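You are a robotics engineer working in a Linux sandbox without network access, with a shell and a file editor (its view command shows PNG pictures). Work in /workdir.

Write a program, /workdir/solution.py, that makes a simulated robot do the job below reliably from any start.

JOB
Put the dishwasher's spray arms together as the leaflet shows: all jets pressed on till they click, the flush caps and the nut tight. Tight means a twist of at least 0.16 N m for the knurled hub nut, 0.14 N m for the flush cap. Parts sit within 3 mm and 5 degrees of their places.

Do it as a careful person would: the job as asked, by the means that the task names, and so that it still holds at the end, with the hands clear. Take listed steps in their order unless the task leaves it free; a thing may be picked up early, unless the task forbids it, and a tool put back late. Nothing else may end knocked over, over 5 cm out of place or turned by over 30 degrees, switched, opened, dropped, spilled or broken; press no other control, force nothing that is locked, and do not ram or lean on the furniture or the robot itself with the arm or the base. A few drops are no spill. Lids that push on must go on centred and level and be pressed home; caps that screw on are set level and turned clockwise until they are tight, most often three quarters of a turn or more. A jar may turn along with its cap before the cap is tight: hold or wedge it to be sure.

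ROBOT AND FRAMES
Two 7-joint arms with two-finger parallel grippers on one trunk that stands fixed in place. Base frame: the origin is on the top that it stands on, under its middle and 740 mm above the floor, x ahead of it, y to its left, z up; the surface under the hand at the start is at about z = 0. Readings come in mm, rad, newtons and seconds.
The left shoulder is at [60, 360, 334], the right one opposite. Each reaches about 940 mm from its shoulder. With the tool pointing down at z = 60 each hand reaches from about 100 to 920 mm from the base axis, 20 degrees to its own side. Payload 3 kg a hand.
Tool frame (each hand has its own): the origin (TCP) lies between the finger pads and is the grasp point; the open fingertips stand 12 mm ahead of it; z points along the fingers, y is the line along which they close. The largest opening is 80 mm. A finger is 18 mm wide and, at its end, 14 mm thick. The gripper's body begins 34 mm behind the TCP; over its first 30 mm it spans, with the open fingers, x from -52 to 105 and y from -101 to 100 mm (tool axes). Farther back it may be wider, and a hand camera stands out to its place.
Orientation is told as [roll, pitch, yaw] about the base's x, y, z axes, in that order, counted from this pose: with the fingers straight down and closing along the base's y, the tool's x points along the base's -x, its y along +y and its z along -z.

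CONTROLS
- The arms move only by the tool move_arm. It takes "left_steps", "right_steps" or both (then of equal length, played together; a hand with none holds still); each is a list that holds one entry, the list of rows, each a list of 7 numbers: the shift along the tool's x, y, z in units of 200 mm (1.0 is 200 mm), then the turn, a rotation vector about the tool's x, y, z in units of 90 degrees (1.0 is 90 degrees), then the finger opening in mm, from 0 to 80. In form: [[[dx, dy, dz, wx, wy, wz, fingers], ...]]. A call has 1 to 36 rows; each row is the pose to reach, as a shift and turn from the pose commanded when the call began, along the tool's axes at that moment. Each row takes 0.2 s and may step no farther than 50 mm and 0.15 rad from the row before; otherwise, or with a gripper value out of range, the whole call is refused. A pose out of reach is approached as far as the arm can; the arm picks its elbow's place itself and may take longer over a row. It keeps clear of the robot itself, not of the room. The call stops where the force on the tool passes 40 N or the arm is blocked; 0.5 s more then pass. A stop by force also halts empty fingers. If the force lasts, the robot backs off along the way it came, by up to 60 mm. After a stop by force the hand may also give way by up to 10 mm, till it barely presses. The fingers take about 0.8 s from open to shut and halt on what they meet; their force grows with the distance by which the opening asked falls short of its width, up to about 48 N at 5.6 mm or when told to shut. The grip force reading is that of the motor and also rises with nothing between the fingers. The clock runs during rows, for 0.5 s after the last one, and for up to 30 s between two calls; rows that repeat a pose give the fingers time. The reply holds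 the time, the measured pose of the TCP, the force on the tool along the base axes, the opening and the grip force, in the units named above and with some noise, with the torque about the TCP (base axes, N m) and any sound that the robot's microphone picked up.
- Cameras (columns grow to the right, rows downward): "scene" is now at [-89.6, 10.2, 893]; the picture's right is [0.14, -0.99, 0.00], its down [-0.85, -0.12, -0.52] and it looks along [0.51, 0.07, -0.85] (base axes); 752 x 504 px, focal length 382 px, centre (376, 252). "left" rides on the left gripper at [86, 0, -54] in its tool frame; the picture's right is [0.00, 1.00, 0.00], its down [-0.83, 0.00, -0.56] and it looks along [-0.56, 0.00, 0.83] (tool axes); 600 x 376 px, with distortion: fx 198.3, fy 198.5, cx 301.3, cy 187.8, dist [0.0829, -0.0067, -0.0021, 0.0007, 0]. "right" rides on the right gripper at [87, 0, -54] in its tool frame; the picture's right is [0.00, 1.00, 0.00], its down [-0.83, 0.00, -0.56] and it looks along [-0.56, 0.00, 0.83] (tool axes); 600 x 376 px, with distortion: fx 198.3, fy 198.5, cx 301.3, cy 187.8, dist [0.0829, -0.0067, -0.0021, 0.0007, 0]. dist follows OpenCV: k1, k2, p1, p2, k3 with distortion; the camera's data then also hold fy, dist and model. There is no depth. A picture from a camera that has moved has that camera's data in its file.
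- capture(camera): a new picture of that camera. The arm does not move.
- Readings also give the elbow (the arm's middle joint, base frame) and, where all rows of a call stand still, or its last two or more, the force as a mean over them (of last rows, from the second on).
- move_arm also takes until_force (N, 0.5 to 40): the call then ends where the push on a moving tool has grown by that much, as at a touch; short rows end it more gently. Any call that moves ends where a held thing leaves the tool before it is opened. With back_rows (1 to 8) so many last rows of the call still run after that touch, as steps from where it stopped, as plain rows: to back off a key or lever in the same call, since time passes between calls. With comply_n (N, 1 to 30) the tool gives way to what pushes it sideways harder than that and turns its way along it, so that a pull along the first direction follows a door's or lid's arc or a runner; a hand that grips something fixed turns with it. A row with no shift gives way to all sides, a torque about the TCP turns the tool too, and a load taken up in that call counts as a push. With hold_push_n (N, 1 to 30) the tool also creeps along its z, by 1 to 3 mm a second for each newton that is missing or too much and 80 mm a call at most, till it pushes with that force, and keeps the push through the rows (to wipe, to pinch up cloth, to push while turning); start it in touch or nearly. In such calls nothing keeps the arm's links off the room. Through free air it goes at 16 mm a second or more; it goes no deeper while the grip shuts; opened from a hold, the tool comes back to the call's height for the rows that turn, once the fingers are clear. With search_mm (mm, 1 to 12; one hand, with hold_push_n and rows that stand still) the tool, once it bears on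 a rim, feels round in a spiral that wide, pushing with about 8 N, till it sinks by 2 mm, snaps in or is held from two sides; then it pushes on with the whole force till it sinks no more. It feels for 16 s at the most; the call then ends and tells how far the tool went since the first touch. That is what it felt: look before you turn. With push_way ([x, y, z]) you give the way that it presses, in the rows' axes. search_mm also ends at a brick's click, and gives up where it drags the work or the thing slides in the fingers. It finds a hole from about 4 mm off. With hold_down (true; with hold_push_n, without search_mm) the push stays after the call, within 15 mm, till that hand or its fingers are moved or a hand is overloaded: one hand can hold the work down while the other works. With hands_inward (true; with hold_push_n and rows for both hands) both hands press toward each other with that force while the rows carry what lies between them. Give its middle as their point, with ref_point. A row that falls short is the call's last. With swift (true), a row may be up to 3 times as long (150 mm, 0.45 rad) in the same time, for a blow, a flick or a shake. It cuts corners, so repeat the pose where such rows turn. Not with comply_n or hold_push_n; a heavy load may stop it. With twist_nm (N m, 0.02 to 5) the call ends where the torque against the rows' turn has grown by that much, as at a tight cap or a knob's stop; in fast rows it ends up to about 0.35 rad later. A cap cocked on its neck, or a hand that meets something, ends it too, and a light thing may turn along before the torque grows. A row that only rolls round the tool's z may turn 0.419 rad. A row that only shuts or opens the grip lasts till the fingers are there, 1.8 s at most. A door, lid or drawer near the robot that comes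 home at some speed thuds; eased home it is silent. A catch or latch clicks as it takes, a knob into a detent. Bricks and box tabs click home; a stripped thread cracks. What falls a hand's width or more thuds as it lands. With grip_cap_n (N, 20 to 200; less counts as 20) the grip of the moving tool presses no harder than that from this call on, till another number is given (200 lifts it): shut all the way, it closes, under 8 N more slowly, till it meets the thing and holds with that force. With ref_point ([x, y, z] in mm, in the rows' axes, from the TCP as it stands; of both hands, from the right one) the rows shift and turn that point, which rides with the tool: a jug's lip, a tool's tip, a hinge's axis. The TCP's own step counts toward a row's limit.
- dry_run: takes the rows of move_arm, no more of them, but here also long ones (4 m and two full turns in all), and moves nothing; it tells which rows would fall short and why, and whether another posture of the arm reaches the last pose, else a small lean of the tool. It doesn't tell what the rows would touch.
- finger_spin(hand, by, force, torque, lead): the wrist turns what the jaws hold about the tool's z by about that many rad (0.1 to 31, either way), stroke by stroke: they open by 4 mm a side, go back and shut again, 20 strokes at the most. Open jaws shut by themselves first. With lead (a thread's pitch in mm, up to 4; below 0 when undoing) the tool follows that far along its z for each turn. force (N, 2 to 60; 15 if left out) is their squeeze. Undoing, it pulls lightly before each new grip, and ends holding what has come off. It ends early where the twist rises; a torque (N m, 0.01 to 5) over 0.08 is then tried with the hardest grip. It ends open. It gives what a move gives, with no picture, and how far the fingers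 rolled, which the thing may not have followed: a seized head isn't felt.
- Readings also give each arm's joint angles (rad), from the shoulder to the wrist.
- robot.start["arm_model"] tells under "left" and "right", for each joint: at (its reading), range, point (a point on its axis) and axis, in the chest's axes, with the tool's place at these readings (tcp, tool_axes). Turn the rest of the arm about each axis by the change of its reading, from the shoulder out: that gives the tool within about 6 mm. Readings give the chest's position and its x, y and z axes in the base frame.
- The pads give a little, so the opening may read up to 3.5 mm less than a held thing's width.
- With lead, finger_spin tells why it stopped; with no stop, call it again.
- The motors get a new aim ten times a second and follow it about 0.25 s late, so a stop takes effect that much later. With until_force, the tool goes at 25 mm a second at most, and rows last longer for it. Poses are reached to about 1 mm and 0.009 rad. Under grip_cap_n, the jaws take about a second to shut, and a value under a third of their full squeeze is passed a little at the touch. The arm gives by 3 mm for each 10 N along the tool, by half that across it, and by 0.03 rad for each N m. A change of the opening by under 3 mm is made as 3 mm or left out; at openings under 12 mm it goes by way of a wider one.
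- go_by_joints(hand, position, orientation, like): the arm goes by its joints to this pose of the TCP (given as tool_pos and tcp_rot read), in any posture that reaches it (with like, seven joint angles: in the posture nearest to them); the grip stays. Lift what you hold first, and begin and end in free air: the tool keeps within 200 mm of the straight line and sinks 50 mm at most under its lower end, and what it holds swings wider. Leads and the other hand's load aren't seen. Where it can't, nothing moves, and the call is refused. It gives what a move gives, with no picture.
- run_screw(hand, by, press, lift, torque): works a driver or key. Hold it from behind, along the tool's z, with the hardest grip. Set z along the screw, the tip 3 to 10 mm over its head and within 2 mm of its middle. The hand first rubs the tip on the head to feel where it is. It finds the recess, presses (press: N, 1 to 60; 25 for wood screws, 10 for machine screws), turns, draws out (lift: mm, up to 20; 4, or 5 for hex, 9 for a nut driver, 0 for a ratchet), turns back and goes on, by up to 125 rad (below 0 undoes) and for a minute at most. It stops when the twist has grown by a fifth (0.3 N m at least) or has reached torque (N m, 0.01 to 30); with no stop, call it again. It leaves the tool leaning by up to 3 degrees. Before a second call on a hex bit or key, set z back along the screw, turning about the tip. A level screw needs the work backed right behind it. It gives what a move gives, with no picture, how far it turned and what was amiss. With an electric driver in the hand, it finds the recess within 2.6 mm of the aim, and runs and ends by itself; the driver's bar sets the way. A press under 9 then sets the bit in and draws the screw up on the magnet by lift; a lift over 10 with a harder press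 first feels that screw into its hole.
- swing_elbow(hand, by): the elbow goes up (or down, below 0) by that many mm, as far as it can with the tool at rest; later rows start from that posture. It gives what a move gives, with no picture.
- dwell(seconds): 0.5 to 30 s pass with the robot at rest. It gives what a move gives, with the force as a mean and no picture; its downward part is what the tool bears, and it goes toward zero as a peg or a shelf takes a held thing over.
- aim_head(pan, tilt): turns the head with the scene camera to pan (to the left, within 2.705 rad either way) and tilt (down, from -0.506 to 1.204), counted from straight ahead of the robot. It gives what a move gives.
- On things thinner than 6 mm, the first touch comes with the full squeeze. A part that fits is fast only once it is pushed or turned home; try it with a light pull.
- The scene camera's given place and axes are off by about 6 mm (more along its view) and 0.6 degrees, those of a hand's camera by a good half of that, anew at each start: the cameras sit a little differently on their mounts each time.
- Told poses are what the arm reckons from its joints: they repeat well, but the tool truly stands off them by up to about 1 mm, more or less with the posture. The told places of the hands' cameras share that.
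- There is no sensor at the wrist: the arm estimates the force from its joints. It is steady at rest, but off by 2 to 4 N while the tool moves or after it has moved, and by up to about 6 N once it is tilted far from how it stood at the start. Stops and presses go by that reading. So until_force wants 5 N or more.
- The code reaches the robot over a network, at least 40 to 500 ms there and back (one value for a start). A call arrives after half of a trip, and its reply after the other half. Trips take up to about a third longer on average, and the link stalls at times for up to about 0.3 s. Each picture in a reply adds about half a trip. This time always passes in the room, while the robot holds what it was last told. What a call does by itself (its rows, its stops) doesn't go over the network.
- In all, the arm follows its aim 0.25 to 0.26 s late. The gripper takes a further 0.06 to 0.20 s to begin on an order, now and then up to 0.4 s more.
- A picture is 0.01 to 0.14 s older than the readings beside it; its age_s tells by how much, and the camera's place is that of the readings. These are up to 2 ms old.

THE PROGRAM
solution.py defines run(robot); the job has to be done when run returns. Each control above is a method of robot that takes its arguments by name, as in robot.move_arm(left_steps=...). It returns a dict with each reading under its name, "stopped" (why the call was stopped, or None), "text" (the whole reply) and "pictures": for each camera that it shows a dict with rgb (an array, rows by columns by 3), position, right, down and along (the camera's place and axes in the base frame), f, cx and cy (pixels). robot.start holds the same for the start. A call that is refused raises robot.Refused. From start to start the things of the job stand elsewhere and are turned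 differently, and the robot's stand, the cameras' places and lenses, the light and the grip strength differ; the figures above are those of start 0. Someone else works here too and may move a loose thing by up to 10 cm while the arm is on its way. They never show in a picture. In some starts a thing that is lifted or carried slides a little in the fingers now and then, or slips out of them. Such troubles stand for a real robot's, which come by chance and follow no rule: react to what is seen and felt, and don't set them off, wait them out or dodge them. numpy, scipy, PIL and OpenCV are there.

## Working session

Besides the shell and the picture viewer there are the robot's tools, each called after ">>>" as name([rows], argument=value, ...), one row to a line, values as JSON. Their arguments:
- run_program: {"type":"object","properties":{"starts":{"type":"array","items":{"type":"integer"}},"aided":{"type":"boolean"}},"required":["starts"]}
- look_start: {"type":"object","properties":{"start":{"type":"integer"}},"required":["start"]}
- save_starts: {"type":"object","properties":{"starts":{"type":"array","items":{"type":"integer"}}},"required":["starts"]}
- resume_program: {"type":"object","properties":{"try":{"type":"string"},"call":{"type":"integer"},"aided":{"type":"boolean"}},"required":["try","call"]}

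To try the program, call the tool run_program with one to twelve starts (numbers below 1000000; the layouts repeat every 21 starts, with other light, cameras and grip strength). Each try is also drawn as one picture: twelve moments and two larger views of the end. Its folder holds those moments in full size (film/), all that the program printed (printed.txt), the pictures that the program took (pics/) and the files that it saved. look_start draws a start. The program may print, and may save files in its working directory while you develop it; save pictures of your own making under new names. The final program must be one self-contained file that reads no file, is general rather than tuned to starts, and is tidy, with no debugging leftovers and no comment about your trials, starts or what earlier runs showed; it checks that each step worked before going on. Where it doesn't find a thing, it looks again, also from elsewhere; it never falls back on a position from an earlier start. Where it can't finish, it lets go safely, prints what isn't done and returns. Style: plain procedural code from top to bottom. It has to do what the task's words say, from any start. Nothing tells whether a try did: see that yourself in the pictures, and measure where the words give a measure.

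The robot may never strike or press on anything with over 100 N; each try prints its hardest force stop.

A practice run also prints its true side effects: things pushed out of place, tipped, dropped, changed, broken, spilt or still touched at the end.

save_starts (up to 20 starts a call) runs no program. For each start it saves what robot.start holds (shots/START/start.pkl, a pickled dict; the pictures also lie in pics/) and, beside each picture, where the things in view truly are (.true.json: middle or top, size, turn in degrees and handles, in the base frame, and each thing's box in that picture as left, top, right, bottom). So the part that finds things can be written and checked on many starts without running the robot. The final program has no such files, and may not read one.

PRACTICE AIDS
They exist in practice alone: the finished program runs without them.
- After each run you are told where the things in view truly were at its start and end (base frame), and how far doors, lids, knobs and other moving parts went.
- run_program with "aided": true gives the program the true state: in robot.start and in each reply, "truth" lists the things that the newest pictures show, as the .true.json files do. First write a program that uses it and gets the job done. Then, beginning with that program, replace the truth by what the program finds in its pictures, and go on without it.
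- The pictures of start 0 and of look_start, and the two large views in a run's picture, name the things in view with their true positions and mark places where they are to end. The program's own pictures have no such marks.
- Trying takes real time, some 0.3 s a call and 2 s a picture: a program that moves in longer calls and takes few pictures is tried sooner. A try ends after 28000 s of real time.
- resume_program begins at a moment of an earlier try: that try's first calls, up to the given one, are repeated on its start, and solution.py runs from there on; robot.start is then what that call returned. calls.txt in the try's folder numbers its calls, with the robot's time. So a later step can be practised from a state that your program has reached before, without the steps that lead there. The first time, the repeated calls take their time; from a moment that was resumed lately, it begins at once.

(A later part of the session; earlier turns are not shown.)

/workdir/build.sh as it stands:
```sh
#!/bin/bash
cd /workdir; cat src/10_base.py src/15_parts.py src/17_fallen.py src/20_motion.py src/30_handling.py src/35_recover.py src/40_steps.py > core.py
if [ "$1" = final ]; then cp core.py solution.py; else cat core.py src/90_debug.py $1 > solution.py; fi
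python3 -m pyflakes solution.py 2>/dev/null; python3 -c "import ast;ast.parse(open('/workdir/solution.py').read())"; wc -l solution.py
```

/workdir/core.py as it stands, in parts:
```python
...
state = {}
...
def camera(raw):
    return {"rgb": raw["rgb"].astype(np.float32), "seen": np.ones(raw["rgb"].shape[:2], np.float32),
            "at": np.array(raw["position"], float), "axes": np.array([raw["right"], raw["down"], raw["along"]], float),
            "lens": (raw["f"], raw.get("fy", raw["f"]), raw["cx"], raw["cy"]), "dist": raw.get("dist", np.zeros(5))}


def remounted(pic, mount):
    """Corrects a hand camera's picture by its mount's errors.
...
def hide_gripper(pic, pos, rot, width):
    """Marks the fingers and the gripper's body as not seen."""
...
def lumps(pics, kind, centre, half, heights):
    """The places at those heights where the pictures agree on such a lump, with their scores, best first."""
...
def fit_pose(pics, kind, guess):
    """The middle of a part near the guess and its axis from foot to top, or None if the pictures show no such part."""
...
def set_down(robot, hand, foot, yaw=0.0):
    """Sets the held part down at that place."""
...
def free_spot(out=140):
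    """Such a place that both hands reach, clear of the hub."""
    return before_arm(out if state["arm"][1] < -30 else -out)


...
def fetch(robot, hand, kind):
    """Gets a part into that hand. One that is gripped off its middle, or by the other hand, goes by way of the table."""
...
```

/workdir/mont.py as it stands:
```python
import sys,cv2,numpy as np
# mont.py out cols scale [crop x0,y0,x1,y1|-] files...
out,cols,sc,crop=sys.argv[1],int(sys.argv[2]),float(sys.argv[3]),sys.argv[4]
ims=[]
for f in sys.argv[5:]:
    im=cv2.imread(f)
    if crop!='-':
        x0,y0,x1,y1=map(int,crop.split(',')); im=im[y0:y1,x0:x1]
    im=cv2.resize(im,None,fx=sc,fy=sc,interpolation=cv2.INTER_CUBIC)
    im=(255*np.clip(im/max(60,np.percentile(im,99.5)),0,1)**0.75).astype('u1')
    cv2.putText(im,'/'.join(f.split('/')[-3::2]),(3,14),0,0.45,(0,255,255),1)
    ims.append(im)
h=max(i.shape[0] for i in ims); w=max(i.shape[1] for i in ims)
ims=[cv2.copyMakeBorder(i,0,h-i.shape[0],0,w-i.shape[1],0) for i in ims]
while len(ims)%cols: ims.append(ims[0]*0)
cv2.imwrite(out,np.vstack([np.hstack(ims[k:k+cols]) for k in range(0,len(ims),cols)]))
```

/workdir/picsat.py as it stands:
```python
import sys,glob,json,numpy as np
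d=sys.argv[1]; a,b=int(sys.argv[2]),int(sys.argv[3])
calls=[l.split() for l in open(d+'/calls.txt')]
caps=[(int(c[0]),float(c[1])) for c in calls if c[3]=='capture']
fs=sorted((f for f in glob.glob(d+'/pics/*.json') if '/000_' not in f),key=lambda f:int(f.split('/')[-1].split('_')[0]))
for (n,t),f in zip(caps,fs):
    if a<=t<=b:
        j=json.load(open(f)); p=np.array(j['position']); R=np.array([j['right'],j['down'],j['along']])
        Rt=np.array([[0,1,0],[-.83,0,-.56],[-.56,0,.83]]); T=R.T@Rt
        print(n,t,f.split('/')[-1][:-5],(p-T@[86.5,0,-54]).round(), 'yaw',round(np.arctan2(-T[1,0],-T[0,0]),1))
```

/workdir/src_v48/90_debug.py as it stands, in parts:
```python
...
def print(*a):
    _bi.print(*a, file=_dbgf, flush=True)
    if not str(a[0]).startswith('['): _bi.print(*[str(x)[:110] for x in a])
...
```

>>> run_program(starts=[152,153,154,155,156,157,158,159], aided=true)

```text
start 152: the program ran to its end; ended at 101 s after 61 calls; force stops 0; side effects: none; picture: runs/050_start152/film.png
truly, at the start (base frame, mm): wash arm middle [436.0, 43.0, 34.0], turned -91.0 degrees; hub seal middle [356.0, -371.0, 14.0], turned -86.0 degrees; rinse arm middle [463.0, -286.0, 15.0], turned -86.0 degrees; bearing washer middle [410.0, -367.0, 14.0], turned -86.0 degrees; knurled hub nut middle [468.0, -363.0, 11.0], turned -86.0 degrees; blue wash jet middle [327.0, 416.0, 13.0], turned -90.0 degrees; blue wash jet middle [326.0, 333.0, 13.0], turned 78.0 degrees; blue wash jet middle [385.0, 416.0, 13.0], turned -90.0 degrees; blue wash jet middle [422.0, 351.0, 13.0], turned -66.0 degrees; blue wash jet middle [442.0, 417.0, 13.0], turned -90.0 degrees; blue wash jet middle [550.0, 203.0, 9.0], turned 49.0 degrees; flush cap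 middle [528.0, -359.0, 11.0], turned -86.0 degrees; flush cap middle [586.0, -355.0, 11.0], turned -86.0 degrees; red rinse jet middle [500.0, 417.0, 13.0], turned -90.0 degrees; white rinse jet middle [566.0, 326.0, 13.0], turned -30.0 degrees; white rinse jet middle [557.0, 418.0, 13.0], turned -90.0 degrees
truly, at the end (base frame, mm): wash arm middle [435.0, 44.0, 34.0], turned -91.0 degrees; hub seal middle [435.0, 43.0, 30.0], turned -90.0 degrees; rinse arm middle [463.0, -286.0, 15.0], turned -86.0 degrees; bearing washer middle [410.0, -367.0, 14.0], turned -86.0 degrees; knurled hub nut middle [468.0, -363.0, 11.0], turned -86.0 degrees; blue wash jet middle [327.0, 416.0, 13.0], turned -90.0 degrees; blue wash jet middle [326.0, 333.0, 13.0], turned 78.0 degrees; blue wash jet middle [385.0, 416.0, 13.0], turned -90.0 degrees; blue wash jet middle [422.0, 351.0, 13.0], turned -66.0 degrees; blue wash jet middle [442.0, 417.0, 13.0], turned -90.0 degrees; blue wash jet middle [550.0, 203.0, 9.0], turned 49.0 degrees; flush cap middle [528.0, -359.0, 11.0], turned -86.0 degrees; flush cap middle [586.0, -355.0, 11.0], turned -86.0 degrees; red rinse jet middle [500.0, 417.0, 13.0], turned -90.0 degrees; white rinse jet middle [566.0, 326.0, 13.0], turned -30.0 degrees; white rinse jet middle [557.0, 418.0, 13.0], turned -90.0 degrees
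The spray arms are assembled.

start 153: the program ran to its end; ended at 83 s after 63 calls; force stops 0; side effects: none; picture: runs/050_start153/film.png
truly, at the start (base frame, mm): wash arm middle [447.0, 107.0, 34.0], turned -86.0 degrees; hub seal middle [328.0, -260.0, 14.0], turned -90.0 degrees; rinse arm middle [440.0, -183.0, 15.0], turned -90.0 degrees; bearing washer middle [382.0, -260.0, 14.0], turned -90.0 degrees; knurled hub nut middle [440.0, -260.0, 11.0], turned -90.0 degrees; blue wash jet middle [335.0, 533.0, 13.0], turned -85.0 degrees; blue wash jet middle [324.0, 378.0, 9.0], turned -85.0 degrees; blue wash jet middle [392.0, 538.0, 13.0], turned -85.0 degrees; blue wash jet middle [540.0, 255.0, 9.0], turned 21.0 degrees; blue wash jet middle [449.0, 543.0, 13.0], turned -85.0 degrees; blue wash jet middle [597.0, 451.0, 13.0], turned 84.0 degrees; flush cap middle [500.0, -260.0, 11.0], turned -90.0 degrees; flush cap middle [558.0, -260.0, 11.0], turned -90.0 degrees; red rinse jet middle [507.0, 547.0, 13.0], turned -85.0 degrees; white rinse jet middle [401.0, 439.0, 13.0], turned -172.0 degrees; white rinse jet middle [564.0, 552.0, 13.0], turned -85.0 degrees
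truly, at the end (base frame, mm): wash arm middle [447.0, 107.0, 34.0], turned -86.0 degrees; hub seal middle [447.0, 106.0, 30.0], turned -85.0 degrees; rinse arm middle [440.0, -183.0, 15.0], turned -90.0 degrees; bearing washer middle [382.0, -260.0, 14.0], turned -90.0 degrees; knurled hub nut middle [440.0, -260.0, 11.0], turned -90.0 degrees; blue wash jet middle [335.0, 533.0, 13.0], turned -85.0 degrees; blue wash jet middle [324.0, 378.0, 9.0], turned -85.0 degrees; blue wash jet middle [392.0, 538.0, 13.0], turned -85.0 degrees; blue wash jet middle [540.0, 255.0, 9.0], turned 21.0 degrees; blue wash jet middle [449.0, 543.0, 13.0], turned -85.0 degrees; blue wash jet middle [597.0, 451.0, 13.0], turned 84.0 degrees; flush cap middle [500.0, -260.0, 11.0], turned -90.0 degrees; flush cap middle [558.0, -260.0, 11.0], turned -90.0 degrees; red rinse jet middle [507.0, 547.0, 13.0], turned -85.0 degrees; white rinse jet middle [401.0, 439.0, 13.0], turned -172.0 degrees; white rinse jet middle [564.0, 552.0, 13.0], turned -85.0 degrees
The spray arms are assembled.

start 154: the program ran to its end; ended at 87 s after 55 calls; force stops 1, the hardest at 40 N; side effects: none; picture: runs/050_start154/film.png
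truly, at the start (base frame, mm): wash arm middle [476.0, 122.0, 34.0], turned 89.0 degrees; hub seal middle [328.0, -260.0, 14.0], turned -90.0 degrees; rinse arm middle [440.0, -183.0, 15.0], turned -90.0 degrees; bearing washer middle [382.0, -260.0, 14.0], turned -90.0 degrees; knurled hub nut middle [440.0, -260.0, 11.0], turned -90.0 degrees; blue wash jet middle [325.0, 510.0, 13.0], turned -90.0 degrees; blue wash jet middle [324.0, 365.0, 9.0], turned 174.0 degrees; blue wash jet middle [383.0, 510.0, 13.0], turned -90.0 degrees; blue wash jet middle [397.0, 449.0, 13.0], turned -83.0 degrees; blue wash jet middle [440.0, 510.0, 13.0], turned -90.0 degrees; blue wash jet middle [564.0, 288.0, 9.0], turned 78.0 degrees; flush cap middle [500.0, -260.0, 11.0], turned -90.0 degrees; flush cap middle [558.0, -260.0, 11.0], turned -90.0 degrees; red rinse jet middle [498.0, 510.0, 13.0], turned -90.0 degrees; white rinse jet middle [529.0, 451.0, 13.0], turned -31.0 degrees; white rinse jet middle [555.0, 510.0, 13.0], turned -90.0 degrees
truly, at the end (base frame, mm): wash arm middle [476.0, 122.0, 34.0], turned 89.0 degrees; hub seal middle [476.0, 122.0, 30.0], turned -91.0 degrees; rinse arm middle [440.0, -183.0, 15.0], turned -90.0 degrees; bearing washer middle [382.0, -260.0, 14.0], turned -90.0 degrees; knurled hub nut middle [440.0, -260.0, 11.0], turned -90.0 degrees; blue wash jet middle [325.0, 510.0, 13.0], turned -90.0 degrees; blue wash jet middle [324.0, 365.0, 9.0], turned 174.0 degrees; blue wash jet middle [383.0, 510.0, 13.0], turned -90.0 degrees; blue wash jet middle [397.0, 449.0, 13.0], turned -83.0 degrees; blue wash jet middle [440.0, 510.0, 13.0], turned -90.0 degrees; blue wash jet middle [564.0, 288.0, 9.0], turned 78.0 degrees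; flush cap middle [500.0, -260.0, 11.0], turned -90.0 degrees; flush cap middle [558.0, -260.0, 11.0], turned -90.0 degrees; red rinse jet middle [498.0, 510.0, 13.0], turned -90.0 degrees; white rinse jet middle [529.0, 451.0, 13.0], turned -31.0 degrees; white rinse jet middle [555.0, 510.0, 13.0], turned -90.0 degrees
The spray arms are assembled.

start 155: the program ran to its end; ended at 96 s after 65 calls; force stops 0; side effects: none; picture: runs/050_start155/film.png
truly, at the start (base frame, mm): wash arm middle [441.0, -38.0, 34.0], turned -93.0 degrees; hub seal middle [338.0, -418.0, 14.0], turned -88.0 degrees; rinse arm middle [447.0, -337.0, 15.0], turned -88.0 degrees; bearing washer middle [392.0, -416.0, 14.0], turned -88.0 degrees; knurled hub nut middle [450.0, -414.0, 11.0], turned -88.0 degrees; blue wash jet middle [316.0, 380.0, 13.0], turned -85.0 degrees; blue wash jet middle [525.0, 183.0, 9.0], turned 20.0 degrees; blue wash jet middle [373.0, 385.0, 13.0], turned -85.0 degrees; blue wash jet middle [380.0, 292.0, 13.0], turned 132.0 degrees; blue wash jet middle [430.0, 390.0, 13.0], turned -85.0 degrees; blue wash jet middle [540.0, 226.0, 9.0], turned 9.0 degrees; flush cap middle [510.0, -412.0, 11.0], turned -88.0 degrees; flush cap middle [568.0, -410.0, 11.0], turned -88.0 degrees; red rinse jet middle [488.0, 395.0, 13.0], turned -85.0 degrees; white rinse jet middle [531.0, 303.0, 13.0], turned 160.0 degrees; white rinse jet middle [545.0, 399.0, 13.0], turned -85.0 degrees
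truly, at the end (base frame, mm): wash arm middle [441.0, -38.0, 34.0], turned -93.0 degrees; hub seal middle [441.0, -38.0, 30.0], turned -99.0 degrees; rinse arm middle [447.0, -337.0, 15.0], turned -88.0 degrees; bearing washer middle [392.0, -416.0, 14.0], turned -88.0 degrees; knurled hub nut middle [450.0, -414.0, 11.0], turned -88.0 degrees; blue wash jet middle [316.0, 380.0, 13.0], turned -85.0 degrees; blue wash jet middle [525.0, 183.0, 9.0], turned 20.0 degrees; blue wash jet middle [373.0, 385.0, 13.0], turned -85.0 degrees; blue wash jet middle [380.0, 292.0, 13.0], turned 132.0 degrees; blue wash jet middle [430.0, 390.0, 13.0], turned -85.0 degrees; blue wash jet middle [540.0, 226.0, 9.0], turned 9.0 degrees; flush cap middle [510.0, -412.0, 11.0], turned -88.0 degrees; flush cap middle [568.0, -410.0, 11.0], turned -88.0 degrees; red rinse jet middle [488.0, 395.0, 13.0], turned -85.0 degrees; white rinse jet middle [531.0, 303.0, 13.0], turned 160.0 degrees; white rinse jet middle [545.0, 399.0, 13.0], turned -85.0 degrees
The spray arms are assembled.

start 156: the program ran to its end; ended at 97 s after 65 calls; force stops 0; side effects: none; picture: runs/050_start156/film.png
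truly, at the start (base frame, mm): wash arm middle [454.0, 109.0, 34.0], turned -87.0 degrees; hub seal middle [344.0, -264.0, 14.0], turned -88.0 degrees; rinse arm middle [454.0, -184.0, 15.0], turned -88.0 degrees; bearing washer middle [398.0, -263.0, 14.0], turned -88.0 degrees; knurled hub nut middle [456.0, -261.0, 11.0], turned -88.0 degrees; blue wash jet middle [325.0, 510.0, 13.0], turned -90.0 degrees; blue wash jet middle [336.0, 419.0, 13.0], turned -5.0 degrees; blue wash jet middle [382.0, 510.0, 13.0], turned -90.0 degrees; blue wash jet middle [537.0, 454.0, 13.0], turned -31.0 degrees; blue wash jet middle [440.0, 510.0, 13.0], turned -90.0 degrees; blue wash jet middle [418.0, 439.0, 13.0], turned 73.0 degrees; flush cap middle [516.0, -259.0, 11.0], turned -88.0 degrees; flush cap middle [574.0, -258.0, 11.0], turned -88.0 degrees; red rinse jet middle [497.0, 510.0, 13.0], turned -90.0 degrees; white rinse jet middle [395.0, 403.0, 13.0], turned 15.0 degrees; white rinse jet middle [555.0, 510.0, 13.0], turned -90.0 degrees
truly, at the end (base frame, mm): wash arm middle [454.0, 109.0, 34.0], turned -87.0 degrees; hub seal middle [454.0, 109.0, 30.0], turned -78.0 degrees; rinse arm middle [454.0, -184.0, 15.0], turned -88.0 degrees; bearing washer middle [398.0, -263.0, 14.0], turned -88.0 degrees; knurled hub nut middle [456.0, -261.0, 11.0], turned -88.0 degrees; blue wash jet middle [325.0, 510.0, 13.0], turned -90.0 degrees; blue wash jet middle [336.0, 419.0, 13.0], turned -5.0 degrees; blue wash jet middle [382.0, 510.0, 13.0], turned -90.0 degrees; blue wash jet middle [537.0, 454.0, 13.0], turned -31.0 degrees; blue wash jet middle [440.0, 510.0, 13.0], turned -90.0 degrees; blue wash jet middle [418.0, 439.0, 13.0], turned 73.0 degrees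; flush cap middle [516.0, -259.0, 11.0], turned -88.0 degrees; flush cap middle [574.0, -258.0, 11.0], turned -88.0 degrees; red rinse jet middle [497.0, 510.0, 13.0], turned -90.0 degrees; white rinse jet middle [395.0, 403.0, 13.0], turned 15.0 degrees; white rinse jet middle [555.0, 510.0, 13.0], turned -90.0 degrees
The spray arms are assembled.

start 157: the program ran to its end; ended at 83 s after 55 calls; force stops 0; side effects: none; picture: runs/050_start157/film.png
truly, at the start (base frame, mm): wash arm middle [452.0, 120.0, 34.0], turned -85.0 degrees; hub seal middle [363.0, -264.0, 14.0], turned -92.0 degrees; rinse arm middle [477.0, -190.0, 15.0], turned -92.0 degrees; bearing washer middle [416.0, -265.0, 14.0], turned -92.0 degrees; knurled hub nut middle [474.0, -267.0, 11.0], turned -92.0 degrees; blue wash jet middle [325.0, 510.0, 13.0], turned -90.0 degrees; blue wash jet middle [324.0, 367.0, 9.0], turned 30.0 degrees; blue wash jet middle [383.0, 510.0, 13.0], turned -90.0 degrees; blue wash jet middle [369.0, 452.0, 13.0], turned 142.0 degrees; blue wash jet middle [440.0, 510.0, 13.0], turned -90.0 degrees; blue wash jet middle [517.0, 408.0, 13.0], turned 179.0 degrees; flush cap middle [534.0, -269.0, 11.0], turned -92.0 degrees; flush cap middle [592.0, -271.0, 11.0], turned -92.0 degrees; red rinse jet middle [498.0, 510.0, 13.0], turned -90.0 degrees; white rinse jet middle [403.0, 404.0, 13.0], turned -153.0 degrees; white rinse jet middle [555.0, 510.0, 13.0], turned -90.0 degrees
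truly, at the end (base frame, mm): wash arm middle [452.0, 120.0, 34.0], turned -85.0 degrees; hub seal middle [452.0, 120.0, 30.0], turned -88.0 degrees; rinse arm middle [477.0, -190.0, 15.0], turned -92.0 degrees; bearing washer middle [416.0, -265.0, 14.0], turned -92.0 degrees; knurled hub nut middle [474.0, -267.0, 11.0], turned -92.0 degrees; blue wash jet middle [325.0, 510.0, 13.0], turned -90.0 degrees; blue wash jet middle [324.0, 367.0, 9.0], turned 30.0 degrees; blue wash jet middle [383.0, 510.0, 13.0], turned -90.0 degrees; blue wash jet middle [369.0, 452.0, 13.0], turned 142.0 degrees; blue wash jet middle [440.0, 510.0, 13.0], turned -90.0 degrees; blue wash jet middle [517.0, 408.0, 13.0], turned 179.0 degrees; flush cap middle [534.0, -269.0, 11.0], turned -92.0 degrees; flush cap middle [592.0, -271.0, 11.0], turned -92.0 degrees; red rinse jet middle [498.0, 510.0, 13.0], turned -90.0 degrees; white rinse jet middle [403.0, 404.0, 13.0], turned -153.0 degrees; white rinse jet middle [555.0, 510.0, 13.0], turned -90.0 degrees
The spray arms are assembled.

start 158: the program ran to its end; ended at 82 s after 65 calls; force stops 0; side effects: none; picture: runs/050_start158/film.png
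truly, at the start (base frame, mm): wash arm middle [471.0, 68.0, 34.0], turned -92.0 degrees; hub seal middle [336.0, -308.0, 14.0], turned -89.0 degrees; rinse arm middle [446.0, -229.0, 15.0], turned -89.0 degrees; bearing washer middle [390.0, -307.0, 14.0], turned -89.0 degrees; knurled hub nut middle [448.0, -306.0, 11.0], turned -89.0 degrees; blue wash jet middle [325.0, 460.0, 13.0], turned -90.0 degrees; blue wash jet middle [437.0, 382.0, 13.0], turned 104.0 degrees; blue wash jet middle [383.0, 460.0, 13.0], turned -90.0 degrees; blue wash jet middle [370.0, 317.0, 9.0], turned 82.0 degrees; blue wash jet middle [440.0, 460.0, 13.0], turned -90.0 degrees; blue wash jet middle [533.0, 409.0, 13.0], turned -171.0 degrees; flush cap middle [508.0, -305.0, 11.0], turned -89.0 degrees; flush cap middle [566.0, -304.0, 11.0], turned -89.0 degrees; red rinse jet middle [498.0, 460.0, 13.0], turned -90.0 degrees; white rinse jet middle [554.0, 297.0, 9.0], turned -125.0 degrees; white rinse jet middle [555.0, 460.0, 13.0], turned -90.0 degrees
truly, at the end (base frame, mm): wash arm middle [471.0, 68.0, 34.0], turned -92.0 degrees; hub seal middle [471.0, 67.0, 30.0], turned -89.0 degrees; rinse arm middle [446.0, -229.0, 15.0], turned -89.0 degrees; bearing washer middle [390.0, -307.0, 14.0], turned -89.0 degrees; knurled hub nut middle [448.0, -306.0, 11.0], turned -89.0 degrees; blue wash jet middle [325.0, 460.0, 13.0], turned -90.0 degrees; blue wash jet middle [437.0, 382.0, 13.0], turned 104.0 degrees; blue wash jet middle [383.0, 460.0, 13.0], turned -90.0 degrees; blue wash jet middle [370.0, 317.0, 9.0], turned 82.0 degrees; blue wash jet middle [440.0, 460.0, 13.0], turned -90.0 degrees; blue wash jet middle [533.0, 409.0, 13.0], turned -171.0 degrees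; flush cap middle [508.0, -305.0, 11.0], turned -89.0 degrees; flush cap middle [566.0, -305.0, 11.0], turned -89.0 degrees; red rinse jet middle [498.0, 460.0, 13.0], turned -90.0 degrees; white rinse jet middle [554.0, 297.0, 9.0], turned -125.0 degrees; white rinse jet middle [555.0, 460.0, 13.0], turned -90.0 degrees
The spray arms are assembled.

start 159: the program ran to its end; ended at 79 s after 62 calls; force stops 0; side effects: none; picture: runs/050_start159/film.png
truly, at the start (base frame, mm): wash arm middle [492.0, 120.0, 34.0], turned -91.0 degrees; hub seal middle [361.0, -264.0, 14.0], turned -87.0 degrees; rinse arm middle [469.0, -182.0, 15.0], turned -87.0 degrees; bearing washer middle [415.0, -261.0, 14.0], turned -87.0 degrees; knurled hub nut middle [473.0, -259.0, 11.0], turned -87.0 degrees; blue wash jet middle [325.0, 510.0, 13.0], turned -90.0 degrees; blue wash jet middle [394.0, 459.0, 13.0], turned 30.0 degrees; blue wash jet middle [382.0, 510.0, 13.0], turned -90.0 degrees; blue wash jet middle [576.0, 271.0, 9.0], turned -134.0 degrees; blue wash jet middle [440.0, 510.0, 13.0], turned -90.0 degrees; blue wash jet middle [440.0, 440.0, 13.0], turned -90.0 degrees; flush cap middle [533.0, -256.0, 11.0], turned -87.0 degrees; flush cap middle [591.0, -253.0, 11.0], turned -87.0 degrees; red rinse jet middle [497.0, 510.0, 13.0], turned -90.0 degrees; white rinse jet middle [335.0, 366.0, 9.0], turned 175.0 degrees; white rinse jet middle [555.0, 510.0, 13.0], turned -90.0 degrees
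truly, at the end (base frame, mm): wash arm middle [492.0, 120.0, 34.0], turned -91.0 degrees; hub seal middle [492.0, 119.0, 30.0], turned -94.0 degrees; rinse arm middle [469.0, -182.0, 15.0], turned -87.0 degrees; bearing washer middle [415.0, -261.0, 14.0], turned -87.0 degrees; knurled hub nut middle [473.0, -259.0, 11.0], turned -87.0 degrees; blue wash jet middle [325.0, 510.0, 13.0], turned -90.0 degrees; blue wash jet middle [394.0, 459.0, 13.0], turned 30.0 degrees; blue wash jet middle [382.0, 510.0, 13.0], turned -90.0 degrees; blue wash jet middle [576.0, 271.0, 9.0], turned -134.0 degrees; blue wash jet middle [440.0, 510.0, 13.0], turned -90.0 degrees; blue wash jet middle [440.0, 440.0, 13.0], turned -90.0 degrees; flush cap middle [533.0, -256.0, 11.0], turned -87.0 degrees; flush cap middle [591.0, -253.0, 11.0], turned -87.0 degrees; red rinse jet middle [497.0, 510.0, 13.0], turned -90.0 degrees; white rinse jet middle [335.0, 366.0, 9.0], turned 175.0 degrees; white rinse jet middle [555.0, 510.0, 13.0], turned -90.0 degrees
The spray arms are assembled.
```

```bash
cd /workdir && for d in runs/050_*; do echo $d; grep -h "aim off\|feel_top\|EVENT" $d/dbg.txt | cut -c1-230; done; grep -B6 -A3 EVENT runs/050_start154/dbg.txt | cut -c1-260
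```

```text
runs/050_start152
[ aim off by [-2.01  0.14  0.  ]
[   96.3 #59] feel_top  right [436.37  43.4   32.  ] 22 -> -1.00 p=[436.7  43.6  43.4] F=[1.9, 0.4, 1.0] Tz=0.02 w=21.8 gf=0.1
runs/050_start153
[ aim off by [-2.52 -0.85  0.  ]
[   77.4 #60] feel_top  right [447.28 106.37  32.  ] 22 -> -0.10 p=[447.5 106.8  44.3] F=[-1.3, -2.1, 1.6] Tz=-0.05 w=22.4 gf=0.1
runs/050_start154
[ aim off by [-2.12 -0.14  0.  ]
[   80.9 #53] EVENT {'stopped': 'stopped in row 7 (right hand): the force on the tool passed its limit at 40 N (the readings are from after the stop); the commanded pose is now the measured one'} [474.5, 123.1, 44.2] [-0.7, -0.8, 
[   80.9 #53] feel_top  right [474.96 122.01  32.  ] 22 -> -0.20 p=[474.5 123.1  44.2] F=[-0.7, -0.8, 1.9] Tz=0.02 w=21.9 gf=0.0
runs/050_start155
[ aim off by [2.24 1.6  0.  ]
[   90.8 #62] feel_top  right [442.82 -38.44  32.  ] 22 -> 0.20 p=[443.7 -37.9  44.6] F=[0.1, 1.3, 2.8] Tz=0.08 w=22.0 gf=0.0
runs/050_start156
[ aim off by [ 2.12 -0.5   0.  ]
[   91.9 #63] feel_top  right [454.52 109.32  32.  ] 22 -> -0.10 p=[454.8 109.2  44.3] F=[-0.1, 0.0, 1.4] Tz=-0.09 w=22.2 gf=0.0
runs/050_start157
[ aim off by [-1.79 -1.68  0.  ]
[   78.9 #53] feel_top  right [453.21 120.59  32.  ] 22 -> 0.10 p=[452.9 120.8  44.5] F=[-1.5, -0.6, 1.0] Tz=0.06 w=22.1 gf=0.1
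runs/050_start158
[ aim off by [-0.64 -1.1   0.  ]
[   78.1 #63] feel_top  right [471.2   67.66  32.  ] 22 -> 0.40 p=[471.7  67.7  44.8] F=[-0.9, 0.4, 0.1] Tz=-0.08 w=22.0 gf=0.1
runs/050_start159
[ aim off by [-2.09  2.16  0.  ]
[   74.4 #60] feel_top  right [493.44 119.33  32.  ] 22 -> 0.00 p=[493.4 119.8  44.4] F=[-0.9, -0.7, 0.2] Tz=-0.07 w=21.4 gf=0.0
[ aim off by [-2.12 -0.14  0.  ]
[   68.0 #45] lower  right [473.46 121.78  65.  ] [0.   0.06 0.  ] -> -0.00 p=[473.8 122.3  65. ] F=[-0.1, 1.1, 0.0] Tz=0.01 w=34.0 gf=22.6
[   70.3 #47] lower  right [473.46 121.78  59.5 ] [0.   0.06 0.  ] -> 2.00 p=[474.5 121.7  61.5] F=[-0.3, 1.2, 2.5] Tz=0.01 w=34.0 gf=21.4
[   71.7 #48] fingers  right 42.00 -> None p=[473.3 121.3  59.5] F=[0.7, 0.6, 1.0] Tz=-0.06 w=42.1 gf=0.2
[   74.2 #51] locate_arm  right 0 -> ({..},{..}) arm=[475. 122.] 88.7
[   78.6 #52] lower  right [474.96 122.01  50.4 ] [0. 0. 0.] -> 0.30 p=[475.6 122.2  50.7] F=[0.4, 0.1, 1.8] Tz=0.08 w=21.9 gf=0.0
[   80.9 #53] EVENT {'stopped': 'stopped in row 7 (right hand): the force on the tool passed its limit at 40 N (the readings are from after the stop); the commanded pose is now the measured one'} [474.5, 123.1, 44.2] [-0.7, -0.8, 1.9] 21.9
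[   80.9 #53] lower  right [474.96 122.01  40.4 ] [0. 0. 0.] -> 3.80 p=[474.5 123.1  44.2] F=[-0.7, -0.8, 1.9] Tz=0.02 w=21.9 gf=0.0
[   80.9 #53] feel_top  right [474.96 122.01  32.  ] 22 -> -0.20 p=[474.5 123.1  44.2] F=[-0.7, -0.8, 1.9] Tz=0.02 w=21.9 gf=0.0
The spray arms are assembled.
```

```bash
cd /workdir && cat rim_exp.py; cat > w_exp.py <<'E'

# ---- practice only
def _fetch_white(robot):
    state['last seen']['white jet'] = np.array([335.0, 366.0, 0])
    fetch(robot, 'left', 'white jet')
    set_down(robot, 'left', free_spot())
_plan = plan
def plan():
    return [s for s in _plan() if 'calibrate the left' in s[0]] + [('white', _fetch_white)]
E
./build.sh w_exp.py; python picsat.py runs/048_start159 1000 1420 | head -70
```

```text
# ---- practice only: jets are stood against the tray's rim and fetched from there
_plan = plan
EXP = {}
def _stand(robot, kind, k):
    rng = EXP.setdefault('rng', np.random.default_rng(int(abs(robot.start['left_tool_pos'][1]) * 10) + 1))
    row = [t for t in robot.start['truth'] if t['name'] == 'blue wash jet']
    a, b = np.array(row[0]['centre'], float), np.array(row[2]['centre'], float)
    u = normalised((b - a) * [1, 1, 0]); v = np.cross(UP, u)
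    centre = at_height(a + 115 * u - 45 * v, 0)
    fetch(robot, 'left', kind)
    r, gap = size_of(kind)[0], rng.uniform(0.5, 5)
    inside = k % 3 == 2
    place = centre + rng.uniform(-110, -50) * u - v * (73 - r - gap if inside else 76 + r + gap) + 4 * inside * UP
    print('[ stand', kind, 'inside' if inside else 'outside', round(gap, 1), place)
    set_down(robot, 'left', place, np.pi / 2 + np.arctan2(u[1], u[0]))
def _get(robot, kind, k):
    fetch(robot, 'left', kind)
    print('[ got', kind, opening('left'), state['left']['load'])
    place = before_arm(-120 + 45 * k)
    set_down(robot, 'left', place)
    state['last seen'][kind] = (400, state['table y'] + 340)
def plan():
    p = [s for s in _plan() if 'calibrate the left' in s[0]]
    for k, kind in enumerate(('white jet', 'blue jet', 'blue jet', 'red jet', 'blue jet', 'white jet')):
        p += [(f'stand {k}', _stand, kind, k), (f'get {k}', _get, kind, k)]
    return p
1532 solution.py
809 1004.4 867_left [493. 122. 106.] yaw 0.0
812 1006.8 870_left [419. 124. 124.] yaw 0.0
815 1010.5 873_left [335. 366. 129.] yaw -0.0
818 1012.7 876_left [335. 307. 129.] yaw 0.0
821 1015.5 879_left [334. 365.  94.] yaw 0.0
868 1100.1 928_left [493. 123. 107.] yaw 0.0
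871 1102.5 931_left [420. 124. 124.] yaw 0.0
874 1106.0 934_left [335. 366. 128.] yaw -0.0
877 1108.3 937_left [335. 307. 129.] yaw 0.0
880 1110.4 940_left [334. 366.  94.] yaw 0.0
887 1117.8 947_left [335. 367.  36.] yaw 0.0
895 1129.2 955_left [494. 122. 110.] yaw 0.0
898 1131.6 958_left [420. 124. 124.] yaw 0.0
902 1137.1 962_right [ 291. -363.  131.] yaw -0.0
905 1139.4 966_right [ 400. -364.  130.] yaw -0.0
908 1142.0 969_right [ 532. -363.  130.] yaw -0.0
911 1145.5 972_right [ 291. -225.  130.] yaw 0.0
914 1147.9 975_right [ 401. -224.  130.] yaw 0.0
917 1150.6 978_right [ 531. -224.  130.] yaw -0.0
921 1158.4 982_left [291. -53. 128.] yaw 0.0
924 1160.9 985_left [400. -53. 129.] yaw -0.0
927 1163.5 988_left [530. -52. 129.] yaw -0.0
930 1167.1 991_left [289. 116. 129.] yaw 0.0
933 1170.2 994_left [399. 117. 129.] yaw 0.0
936 1172.7 997_left [530. 117. 129.] yaw 0.0
939 1177.0 1000_left [292. 288. 130.] yaw -0.0
942 1179.4 1003_left [400. 288. 128.] yaw 0.0
945 1182.7 1006_left [529. 287. 129.] yaw 0.0
948 1187.0 1009_left [290. 457. 130.] yaw 0.0
951 1189.5 1012_left [400. 458. 129.] yaw 0.0
954 1192.8 1015_left [529. 457. 129.] yaw 0.0
957 1197.1 1018_left [291. 618. 127.] yaw 0.0
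960 1200.2 1022_left [398. 617. 129.] yaw -0.0
963 1202.8 1025_left [530. 617. 129.] yaw -0.0
966 1208.3 1028_left [513.  80.  96.] yaw 1.3
969 1212.0 1031_left [510.  79.  99.] yaw 0.0
972 1215.8 1034_left [509.  79.  99.] yaw -1.3
975 1228.4 1037_left [472.  84.  98.] yaw 1.3
978 1232.2 1040_left [474.  84.  99.] yaw 0.0
981 1235.9 1043_left [474.  83.  99.] yaw -1.3
984 1250.2 1046_left [329. 370.  98.] yaw 1.3
987 1253.9 1049_left [330. 369.  98.] yaw 0.0
990 1257.6 1052_left [330. 369.  99.] yaw -1.3
993 1268.4 1056_left [544. 399.  98.] yaw 1.3
996 1272.0 1059_left [545. 398.  98.] yaw 0.0
999 1275.7 1062_left [544. 398.  99.] yaw -1.3
1023 1326.7 1086_left [359. -18.  98.] yaw 1.3
1027 1331.8 1090_left [359. -18.  99.] yaw 0.0
1030 1335.5 1094_left [357. -19.  99.] yaw -1.3
1033 1341.6 1097_left [358. -18. 129.] yaw -0.0
1036 1344.0 1100_left [400. -52. 129.] yaw 0.0
1039 1347.0 1103_left [400. 117. 129.] yaw 0.0
1042 1350.0 1106_left [529. -53. 129.] yaw 0.0
1048 1360.0 1112_right [ 401. -224.  130.] yaw 0.0
1052 1367.9 1116_left [531. 118. 129.] yaw 0.0
1055 1370.9 1119_left [530. 176. 128.] yaw 0.0
1059 1376.7 1123_right [ 531. -223.  130.] yaw -0.0
1063 1384.6 1127_left [290. -51. 129.] yaw 0.0
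1067 1389.3 1131_left [401. 287. 131.] yaw -0.0
1070 1391.5 1134_left [400. 227. 128.] yaw -0.0
1073 1394.0 1137_left [333. 366.  94.] yaw 0.0
```

>>> run_program(starts=[159], aided=true)

```text
start 159: the program ran to its end; ended at 116 s after 83 calls; force stops 0; side effects: none; picture: runs/051_start159/film.png
truly, at the start (base frame, mm): wash arm middle [492.0, 120.0, 34.0], turned -91.0 degrees; hub seal middle [361.0, -264.0, 14.0], turned -87.0 degrees; rinse arm middle [469.0, -182.0, 15.0], turned -87.0 degrees; bearing washer middle [415.0, -261.0, 14.0], turned -87.0 degrees; knurled hub nut middle [473.0, -259.0, 11.0], turned -87.0 degrees; blue wash jet middle [325.0, 510.0, 13.0], turned -90.0 degrees; blue wash jet middle [394.0, 459.0, 13.0], turned 30.0 degrees; blue wash jet middle [382.0, 510.0, 13.0], turned -90.0 degrees; blue wash jet middle [576.0, 271.0, 9.0], turned -134.0 degrees; blue wash jet middle [440.0, 510.0, 13.0], turned -90.0 degrees; blue wash jet middle [440.0, 440.0, 13.0], turned -90.0 degrees; flush cap middle [533.0, -256.0, 11.0], turned -87.0 degrees; flush cap middle [591.0, -253.0, 11.0], turned -87.0 degrees; red rinse jet middle [497.0, 510.0, 13.0], turned -90.0 degrees; white rinse jet middle [335.0, 366.0, 9.0], turned 175.0 degrees; white rinse jet middle [555.0, 510.0, 13.0], turned -90.0 degrees
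truly, at the end (base frame, mm): wash arm middle [492.0, 120.0, 34.0], turned -91.0 degrees; hub seal middle [361.0, -264.0, 14.0], turned -87.0 degrees; rinse arm middle [469.0, -182.0, 15.0], turned -87.0 degrees; bearing washer middle [415.0, -261.0, 14.0], turned -87.0 degrees; knurled hub nut middle [473.0, -259.0, 11.0], turned -87.0 degrees; blue wash jet middle [324.0, 510.0, 13.0], turned -90.0 degrees; blue wash jet middle [393.0, 459.0, 13.0], turned 30.0 degrees; blue wash jet middle [382.0, 510.0, 13.0], turned -90.0 degrees; blue wash jet middle [576.0, 271.0, 9.0], turned -134.0 degrees; blue wash jet middle [439.0, 510.0, 13.0], turned -90.0 degrees; blue wash jet middle [439.0, 440.0, 13.0], turned -90.0 degrees; flush cap middle [533.0, -256.0, 11.0], turned -87.0 degrees; flush cap middle [591.0, -253.0, 11.0], turned -87.0 degrees; red rinse jet middle [497.0, 510.0, 13.0], turned -90.0 degrees; white rinse jet middle [361.0, -19.0, 9.0], turned -97.0 degrees; white rinse jet middle [554.0, 510.0, 13.0], turned -90.0 degrees
white: the grip missed the white jet
The spray arms are assembled.
```

```bash
cd /workdir && cat runs/051_start159/dbg.txt | cut -c1-250 | tail -32; sed -n 822,870p runs/048_start159/calls.txt | awk '{printf "%s %s %s; ",$1,$2,$4}'; echo;  sed -n 1073,1110p runs/048_start159/calls.txt | awk '{printf "%s %s %s; ",$1,$2,$4}'; P=runs/048_start159/pics; python mont.py /tmp/m.png 3 1.0 - $P/879_left.png $P/940_left.png $P/947_left.png $P/1049_left.png $P/1059_left.png $P/1090_left.png
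```

```text
[    0.0 #0] ===== calibrate the left camera (cpu 1)
[    9.0 #7] locate_arm  left 110 -> ({..},{..}) arm=[488.4 114.4] 89.2
[   34.1 #28] solve_mount (({..},((-70,27.50,2.80),(70,27.50,2.80),(112,27.50,2.80),(154,27.50,2.80),(208,28.50,7.90)),[[ 64.53 185.54]
 -> ([ 5.83  2.34  5.9   3.39 -1.27 -8.02 -0.11 -1.02 -3.49  0.87  0.32  0.39 -0.14],[491.95 121.23   1.55],-0.87,0.14) 
[   34.1 #28] solve_mount (({..},((-70,27.50,2.80),(70,27.50,2.80),(112,27.50,2.80),(154,27.50,2.80),(208,28.50,7.90)),[[ 64.54 185.54]
 -> ([ 5.88  2.33  5.91  3.37 -1.13 -8.14 -0.11 -0.88 -3.62  0.87  0.39  0.32 -0.13],[491.94 121.25   1.55],-0.88,0.13) 
[   34.1 #28] ===== white (cpu 4)
[   44.5 #37] closer white jet [334.59 367.01   0.  ] tri [334.2  366.92   0.67] 0.13
[   47.8 #38] lower  left [334.59 367.01  37.4 ] [0.   0.12 0.  ] -> 0.30 p=[334.6 367.3  37.7] F=[-0.2, -0.1, -0.2] Tz=0.16 w=25.7 gf=0.0
[   48.8 #40] closer white jet [334.59 367.01   0.  ] tri [334.15 367.07   0.92] 0.26
[   52.1 #42] lower  left [334.59 367.01  16.9 ] [0.   0.12 0.  ] -> 7.80 p=[335.3 367.2  24.7] F=[-1.8, -0.5, 2.8] Tz=0.01 w=25.7 gf=0.1
[   52.8 #43] grasp  left white jet [334.59 367.01   0.  ] [334.59 367.01  16.9 ] [0.   0.12 0.  ] -> False 
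white: the grip missed the white jet
[   58.8 #47] JOINTS left [-0.023, -0.328, -0.616, 2.686, -0.278, 0.744, -0.412] -> [-0.613, -0.271, 0.0, 2.69, 0.007, 0.723, -0.621] [387.0, 589.0, 220.0] None
[   66.1 #56] closer white jet [334.81 367.11   0.  ] tri [334.41 366.98   0.52] 0.15
[   73.4 #59] lower  left [334.81 367.11  35.44] [-0.    0.06  0.  ] -> 0.26 p=[335.3 366.9  35.7] F=[-0.2, -0.1, 0.0] Tz=0.02 w=25.7 gf=0.0
[   79.4 #65] lower  left [334.81 367.11  16.81] [-0.    0.06  0.  ] -> 7.69 p=[334.7 367.7  24.5] F=[0.7, -0.9, 3.4] Tz=0.07 w=25.4 gf=0.0
[   80.1 #66] grasp  left white jet [334.81 367.11  -0.09] [334.81 367.11  16.81] [-0.    0.06  0.  ] 0.35 0.18 -> False 
[   87.6 #69] lower  left [334.81 367.11  35.44] [-1.57  0.06  0.  ] -> -0.95 p=[333.8 366.5  34.5] F=[-0.4, -0.7, -1.4] Tz=0.09 w=25.7 gf=0.0
[   91.8 #73] lower  left [334.81 367.11  16.81] [-1.57  0.06  0.  ] -> -0.01 p=[334.5 367.1  16.8] F=[0.4, 0.9, 0.9] Tz=0.2 w=25.7 gf=0.0
[   92.7 #74] fingers  left 0 -> None p=[334.4 367.1  16.8] F=[0.4, 0.9, 0.8] Tz=0.15 w=17.5 gf=42.2
[   92.7 #74] grasp  left white jet [334.81 367.11  -0.09] [334.81 367.11  16.81] [-1.57  0.06  0.  ] 0.35 0.18 -> True 
[   92.7 #74] grip_anyhow  left white jet [334.81 367.11   8.5 ] [0. 0. 1.] -> None 
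[   92.7 #74] take  left white jet -> left 
[   99.5 #77] JOINTS left [-0.906, -1.08, 0.997, 2.923, 0.862, 1.271, -0.691] -> [-0.014, -0.688, -0.017, 2.998, -0.012, 0.906, -0.017] [334.7, 367.5, 219.6] None
[  106.8 #79] lower  left [359.22 -18.73  26.89] [-0.    0.   -0.06] -> 0.21 p=[359.9 -19.1  27.1] F=[0.0, 0.2, 0.3] Tz=0.09 w=17.5 gf=42.3
[  108.6 #80] lower  left [359.22 -18.73  15.39] [-0.    0.   -0.06] -> 1.81 p=[359.3 -19.3  17.2] F=[-0.4, 0.3, 2.7] Tz=0.16 w=17.5 gf=42.3
[  110.5 #81] fingers  left 25.50 -> None p=[359.2 -19.3  17.1] F=[0.1, 0.1, -1.1] Tz=0.15 w=25.4 gf=0.1
The spray arms are assembled.
822 1016.3 move_arm; 823 1018.2 move_arm; 824 1020.6 move_arm; 825 1021.5 move_arm; 826 1022.6 move_arm; 827 1025.5 move_arm; 828 1027.9 move_arm; 829 1028.8 move_arm; 830 1029.8 move_arm; 831 1033.8 move_arm; 832 1036.1 move_arm; 833 1037.1 move_arm; 834 1038.0 move_arm; 835 1041.0 move_arm; 836 1043.1 move_arm; 837 1044.1 move_arm; 838 1045.0 move_arm; 839 1046.7 move_arm; 840 1048.3 move_arm; 841 1049.2 move_arm; 842 1050.1 move_arm; 843 1053.1 move_arm; 844 1055.4 move_arm; 845 1056.4 move_arm; 846 1057.4 move_arm; 847 1061.3 move_arm; 848 1063.3 move_arm; 849 1064.3 move_arm; 850 1065.0 move_arm; 851 1068.0 move_arm; 852 1069.9 move_arm; 853 1070.9 move_arm; 854 1071.9 move_arm; 855 1073.9 move_arm; 856 1076.5 move_arm; 857 1080.5 move_arm; 858 1082.3 move_arm; 859 1083.3 move_arm; 860 1084.0 move_arm; 861 1084.8 move_arm; 862 1086.9 move_arm; 863 1088.0 move_arm; 864 1093.7 go_by_joints; 865 1095.4 move_arm; 866 1099.0 move_arm; 867 1100.0 dwell; 868 1100.1 capture; 869 1101.4 move_arm; 870 1102.4 dwell; 
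1073 1394.0 capture; 1074 1394.8 move_arm; 1075 1396.2 move_arm; 1076 1399.8 move_arm; 1077 1400.5 move_arm; 1078 1401.2 move_arm; 1079 1402.0 move_arm; 1080 1403.8 move_arm; 1081 1404.8 move_arm; 1082 1405.6 move_arm; 1083 1407.4 move_arm; 1084 1410.3 move_arm; 1085 1413.9 move_arm; 1086 1415.8 move_arm; 1087 1416.9 move_arm; 1088 1420.3 move_arm; 1089 1421.5 move_arm; 1090 1423.7 go_by_joints; 1091 1426.0 move_arm; 1092 1427.1 dwell; 1093 1427.1 capture; 1094 1428.3 move_arm; 1095 1429.3 dwell; 1096 1429.4 capture; 1097 1431.8 move_arm; 1098 1434.3 move_arm; 1099 1436.1 move_arm; 1100 1439.0 move_arm; 1101 1440.1 dwell; 1102 1440.1 capture; 1103 1441.7 move_arm; 1104 1442.5 move_arm; 1105 1443.2 move_arm; 1106 1444.0 move_arm; 1107 1444.7 move_arm; 1108 1445.6 move_arm; 1109 1447.0 move_arm; 1110 1448.0 move_arm; 
```

View /tmp/m.png

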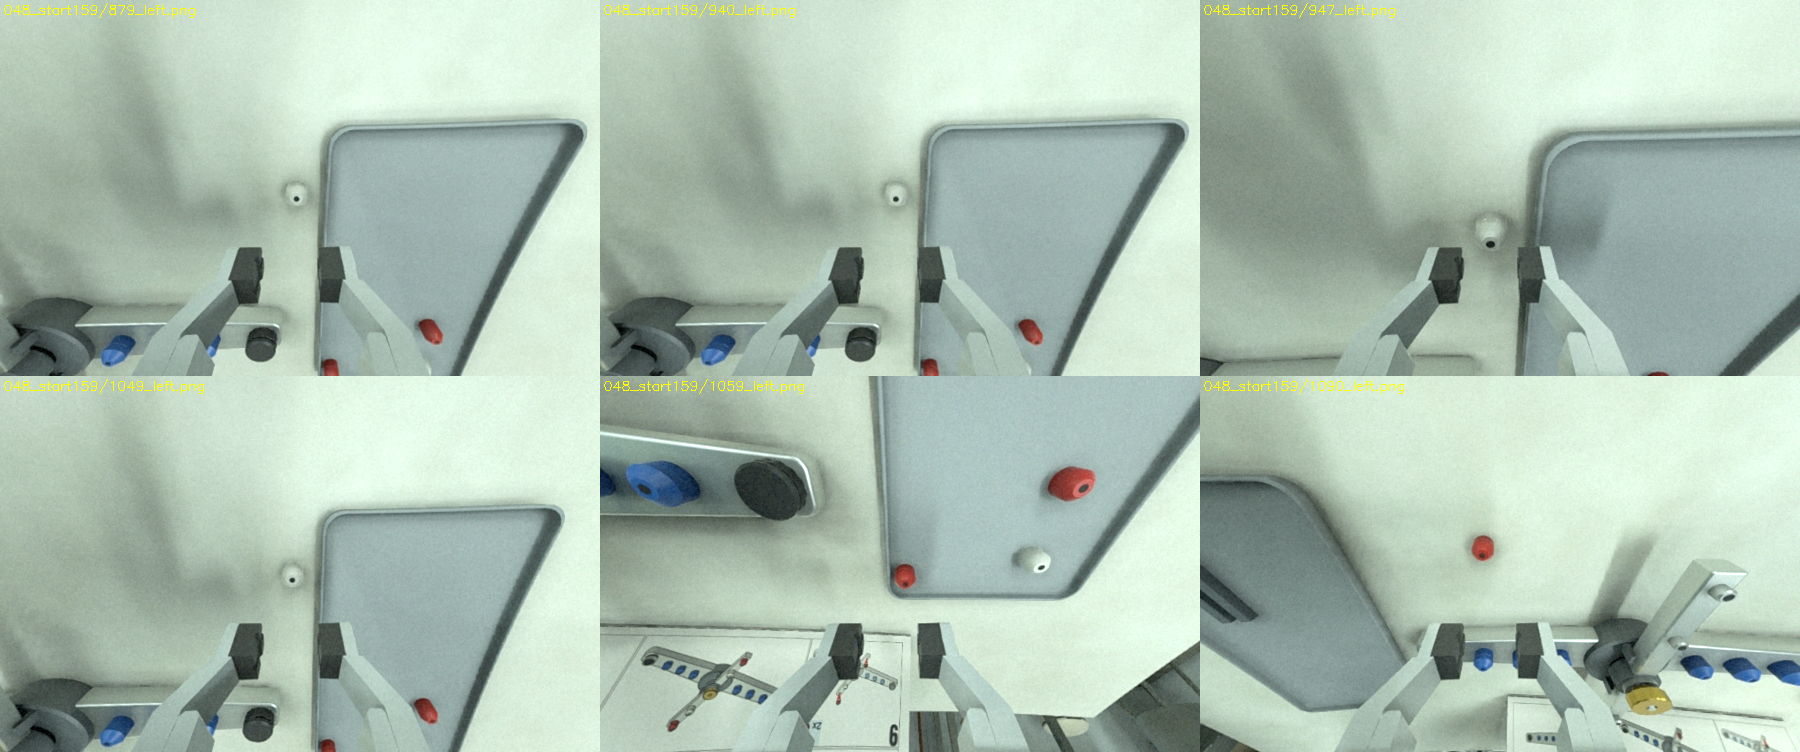

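```bash
cd /workdir && cat ld.py; cat > /tmp/chk.py <<'E'
import sys,json,cv2,numpy as np
sys.path.insert(0,'/workdir')
import core as C
np.set_printoptions(suppress=True,precision=2)
def load(f):
    j=json.load(open(f+'.json')); j['rgb']=cv2.imread(f+'.png')[...,::-1].copy()
    p=C.camera(j)
    R=p['axes']; Rt=np.array([[0,1,0],[-.83,0,-.56],[-.56,0,.83]]); T=R.T@Rt
    tcp=p['at']-T@[86.5,0,-54]
    p.update(tcp=tcp,joints=np.zeros((7,3)))
    p=C.remounted(p,np.array([5.88,2.33,5.91,3.37,-1.13,-8.14,0,0,0,0,0,0,0]))
    C.hide_gripper(p,tcp,T,26); return p
C.state.update(arm=np.array([492,121,1.55]),on=set())
de=C.differential_evolution
def d2(*a,**k):
    r=de(*a,**k); print('   fit',r.x[:3],np.degrees(r.x[3:]).round(),round(-r.fun,2)); return r
C.differential_evolution=d2
P='runs/048_start159/pics/'
pics=[load(P+n+'_left') for n in ('1056','1059','1062')]
for g,s in C.lumps(pics,'white jet',np.array([545,398,12.]),42,range(4,44,4))[:3]:
    print(g,s); print('  ->',C.fit_pose(pics,'white jet',g))
E
python /tmp/chk.py
```

```text
import pickle,glob,lib0,time,sys,json
def loadrun(d,mounts=True):
    log=pickle.load(open(d+'/log.pkl','rb'))
    files=sorted(f for f in glob.glob(d+'/pics/*.png') if 'scene' not in f and '/000_' not in f)
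    files.sort(key=lambda f:int(f.split('/')[-1].split('_')[0]))
    for e,f in zip(log,files): e['file']=f
    return [e for e in log if 'file' in e]
def mk(e,mount=None):
    m=e['mount'] if mount is None else mount
    j,l=e.get('ja',np.zeros((2,7,3)))
    pic=remounted(dict(camera(lib0.load(e['file'])),tcp=e['place'],joints=j,levers=l),np.r_[m,np.zeros(13)][:13])
    pic['at'][2]-=e.get('dz',0)
    hide_gripper(pic,e['place'],attitude(*e['angles']),e['width']); return pic
np.set_printoptions(suppress=True,precision=2,linewidth=200)
[555.5 402.5   4. ] 0.2334595024585724
   fit [561.26 403.04   8.04] [ 84. 147.] 0.23
  -> (array([561.26, 403.04,   8.04]), array([ 0.05,  0.54, -0.84]))
[587. 404.   8.] 0.21021156013011932
   fit [585.03 402.8   11.72] [37. 51.] 0.28
  -> (array([585.03, 402.8 ,  11.72]), array([0.62, 0.46, 0.63]))
[507.5 365.   32. ] 0.12926073372364044
   fit [504.14 360.39  41.67] [17. 73.] 0.18
  -> None
```

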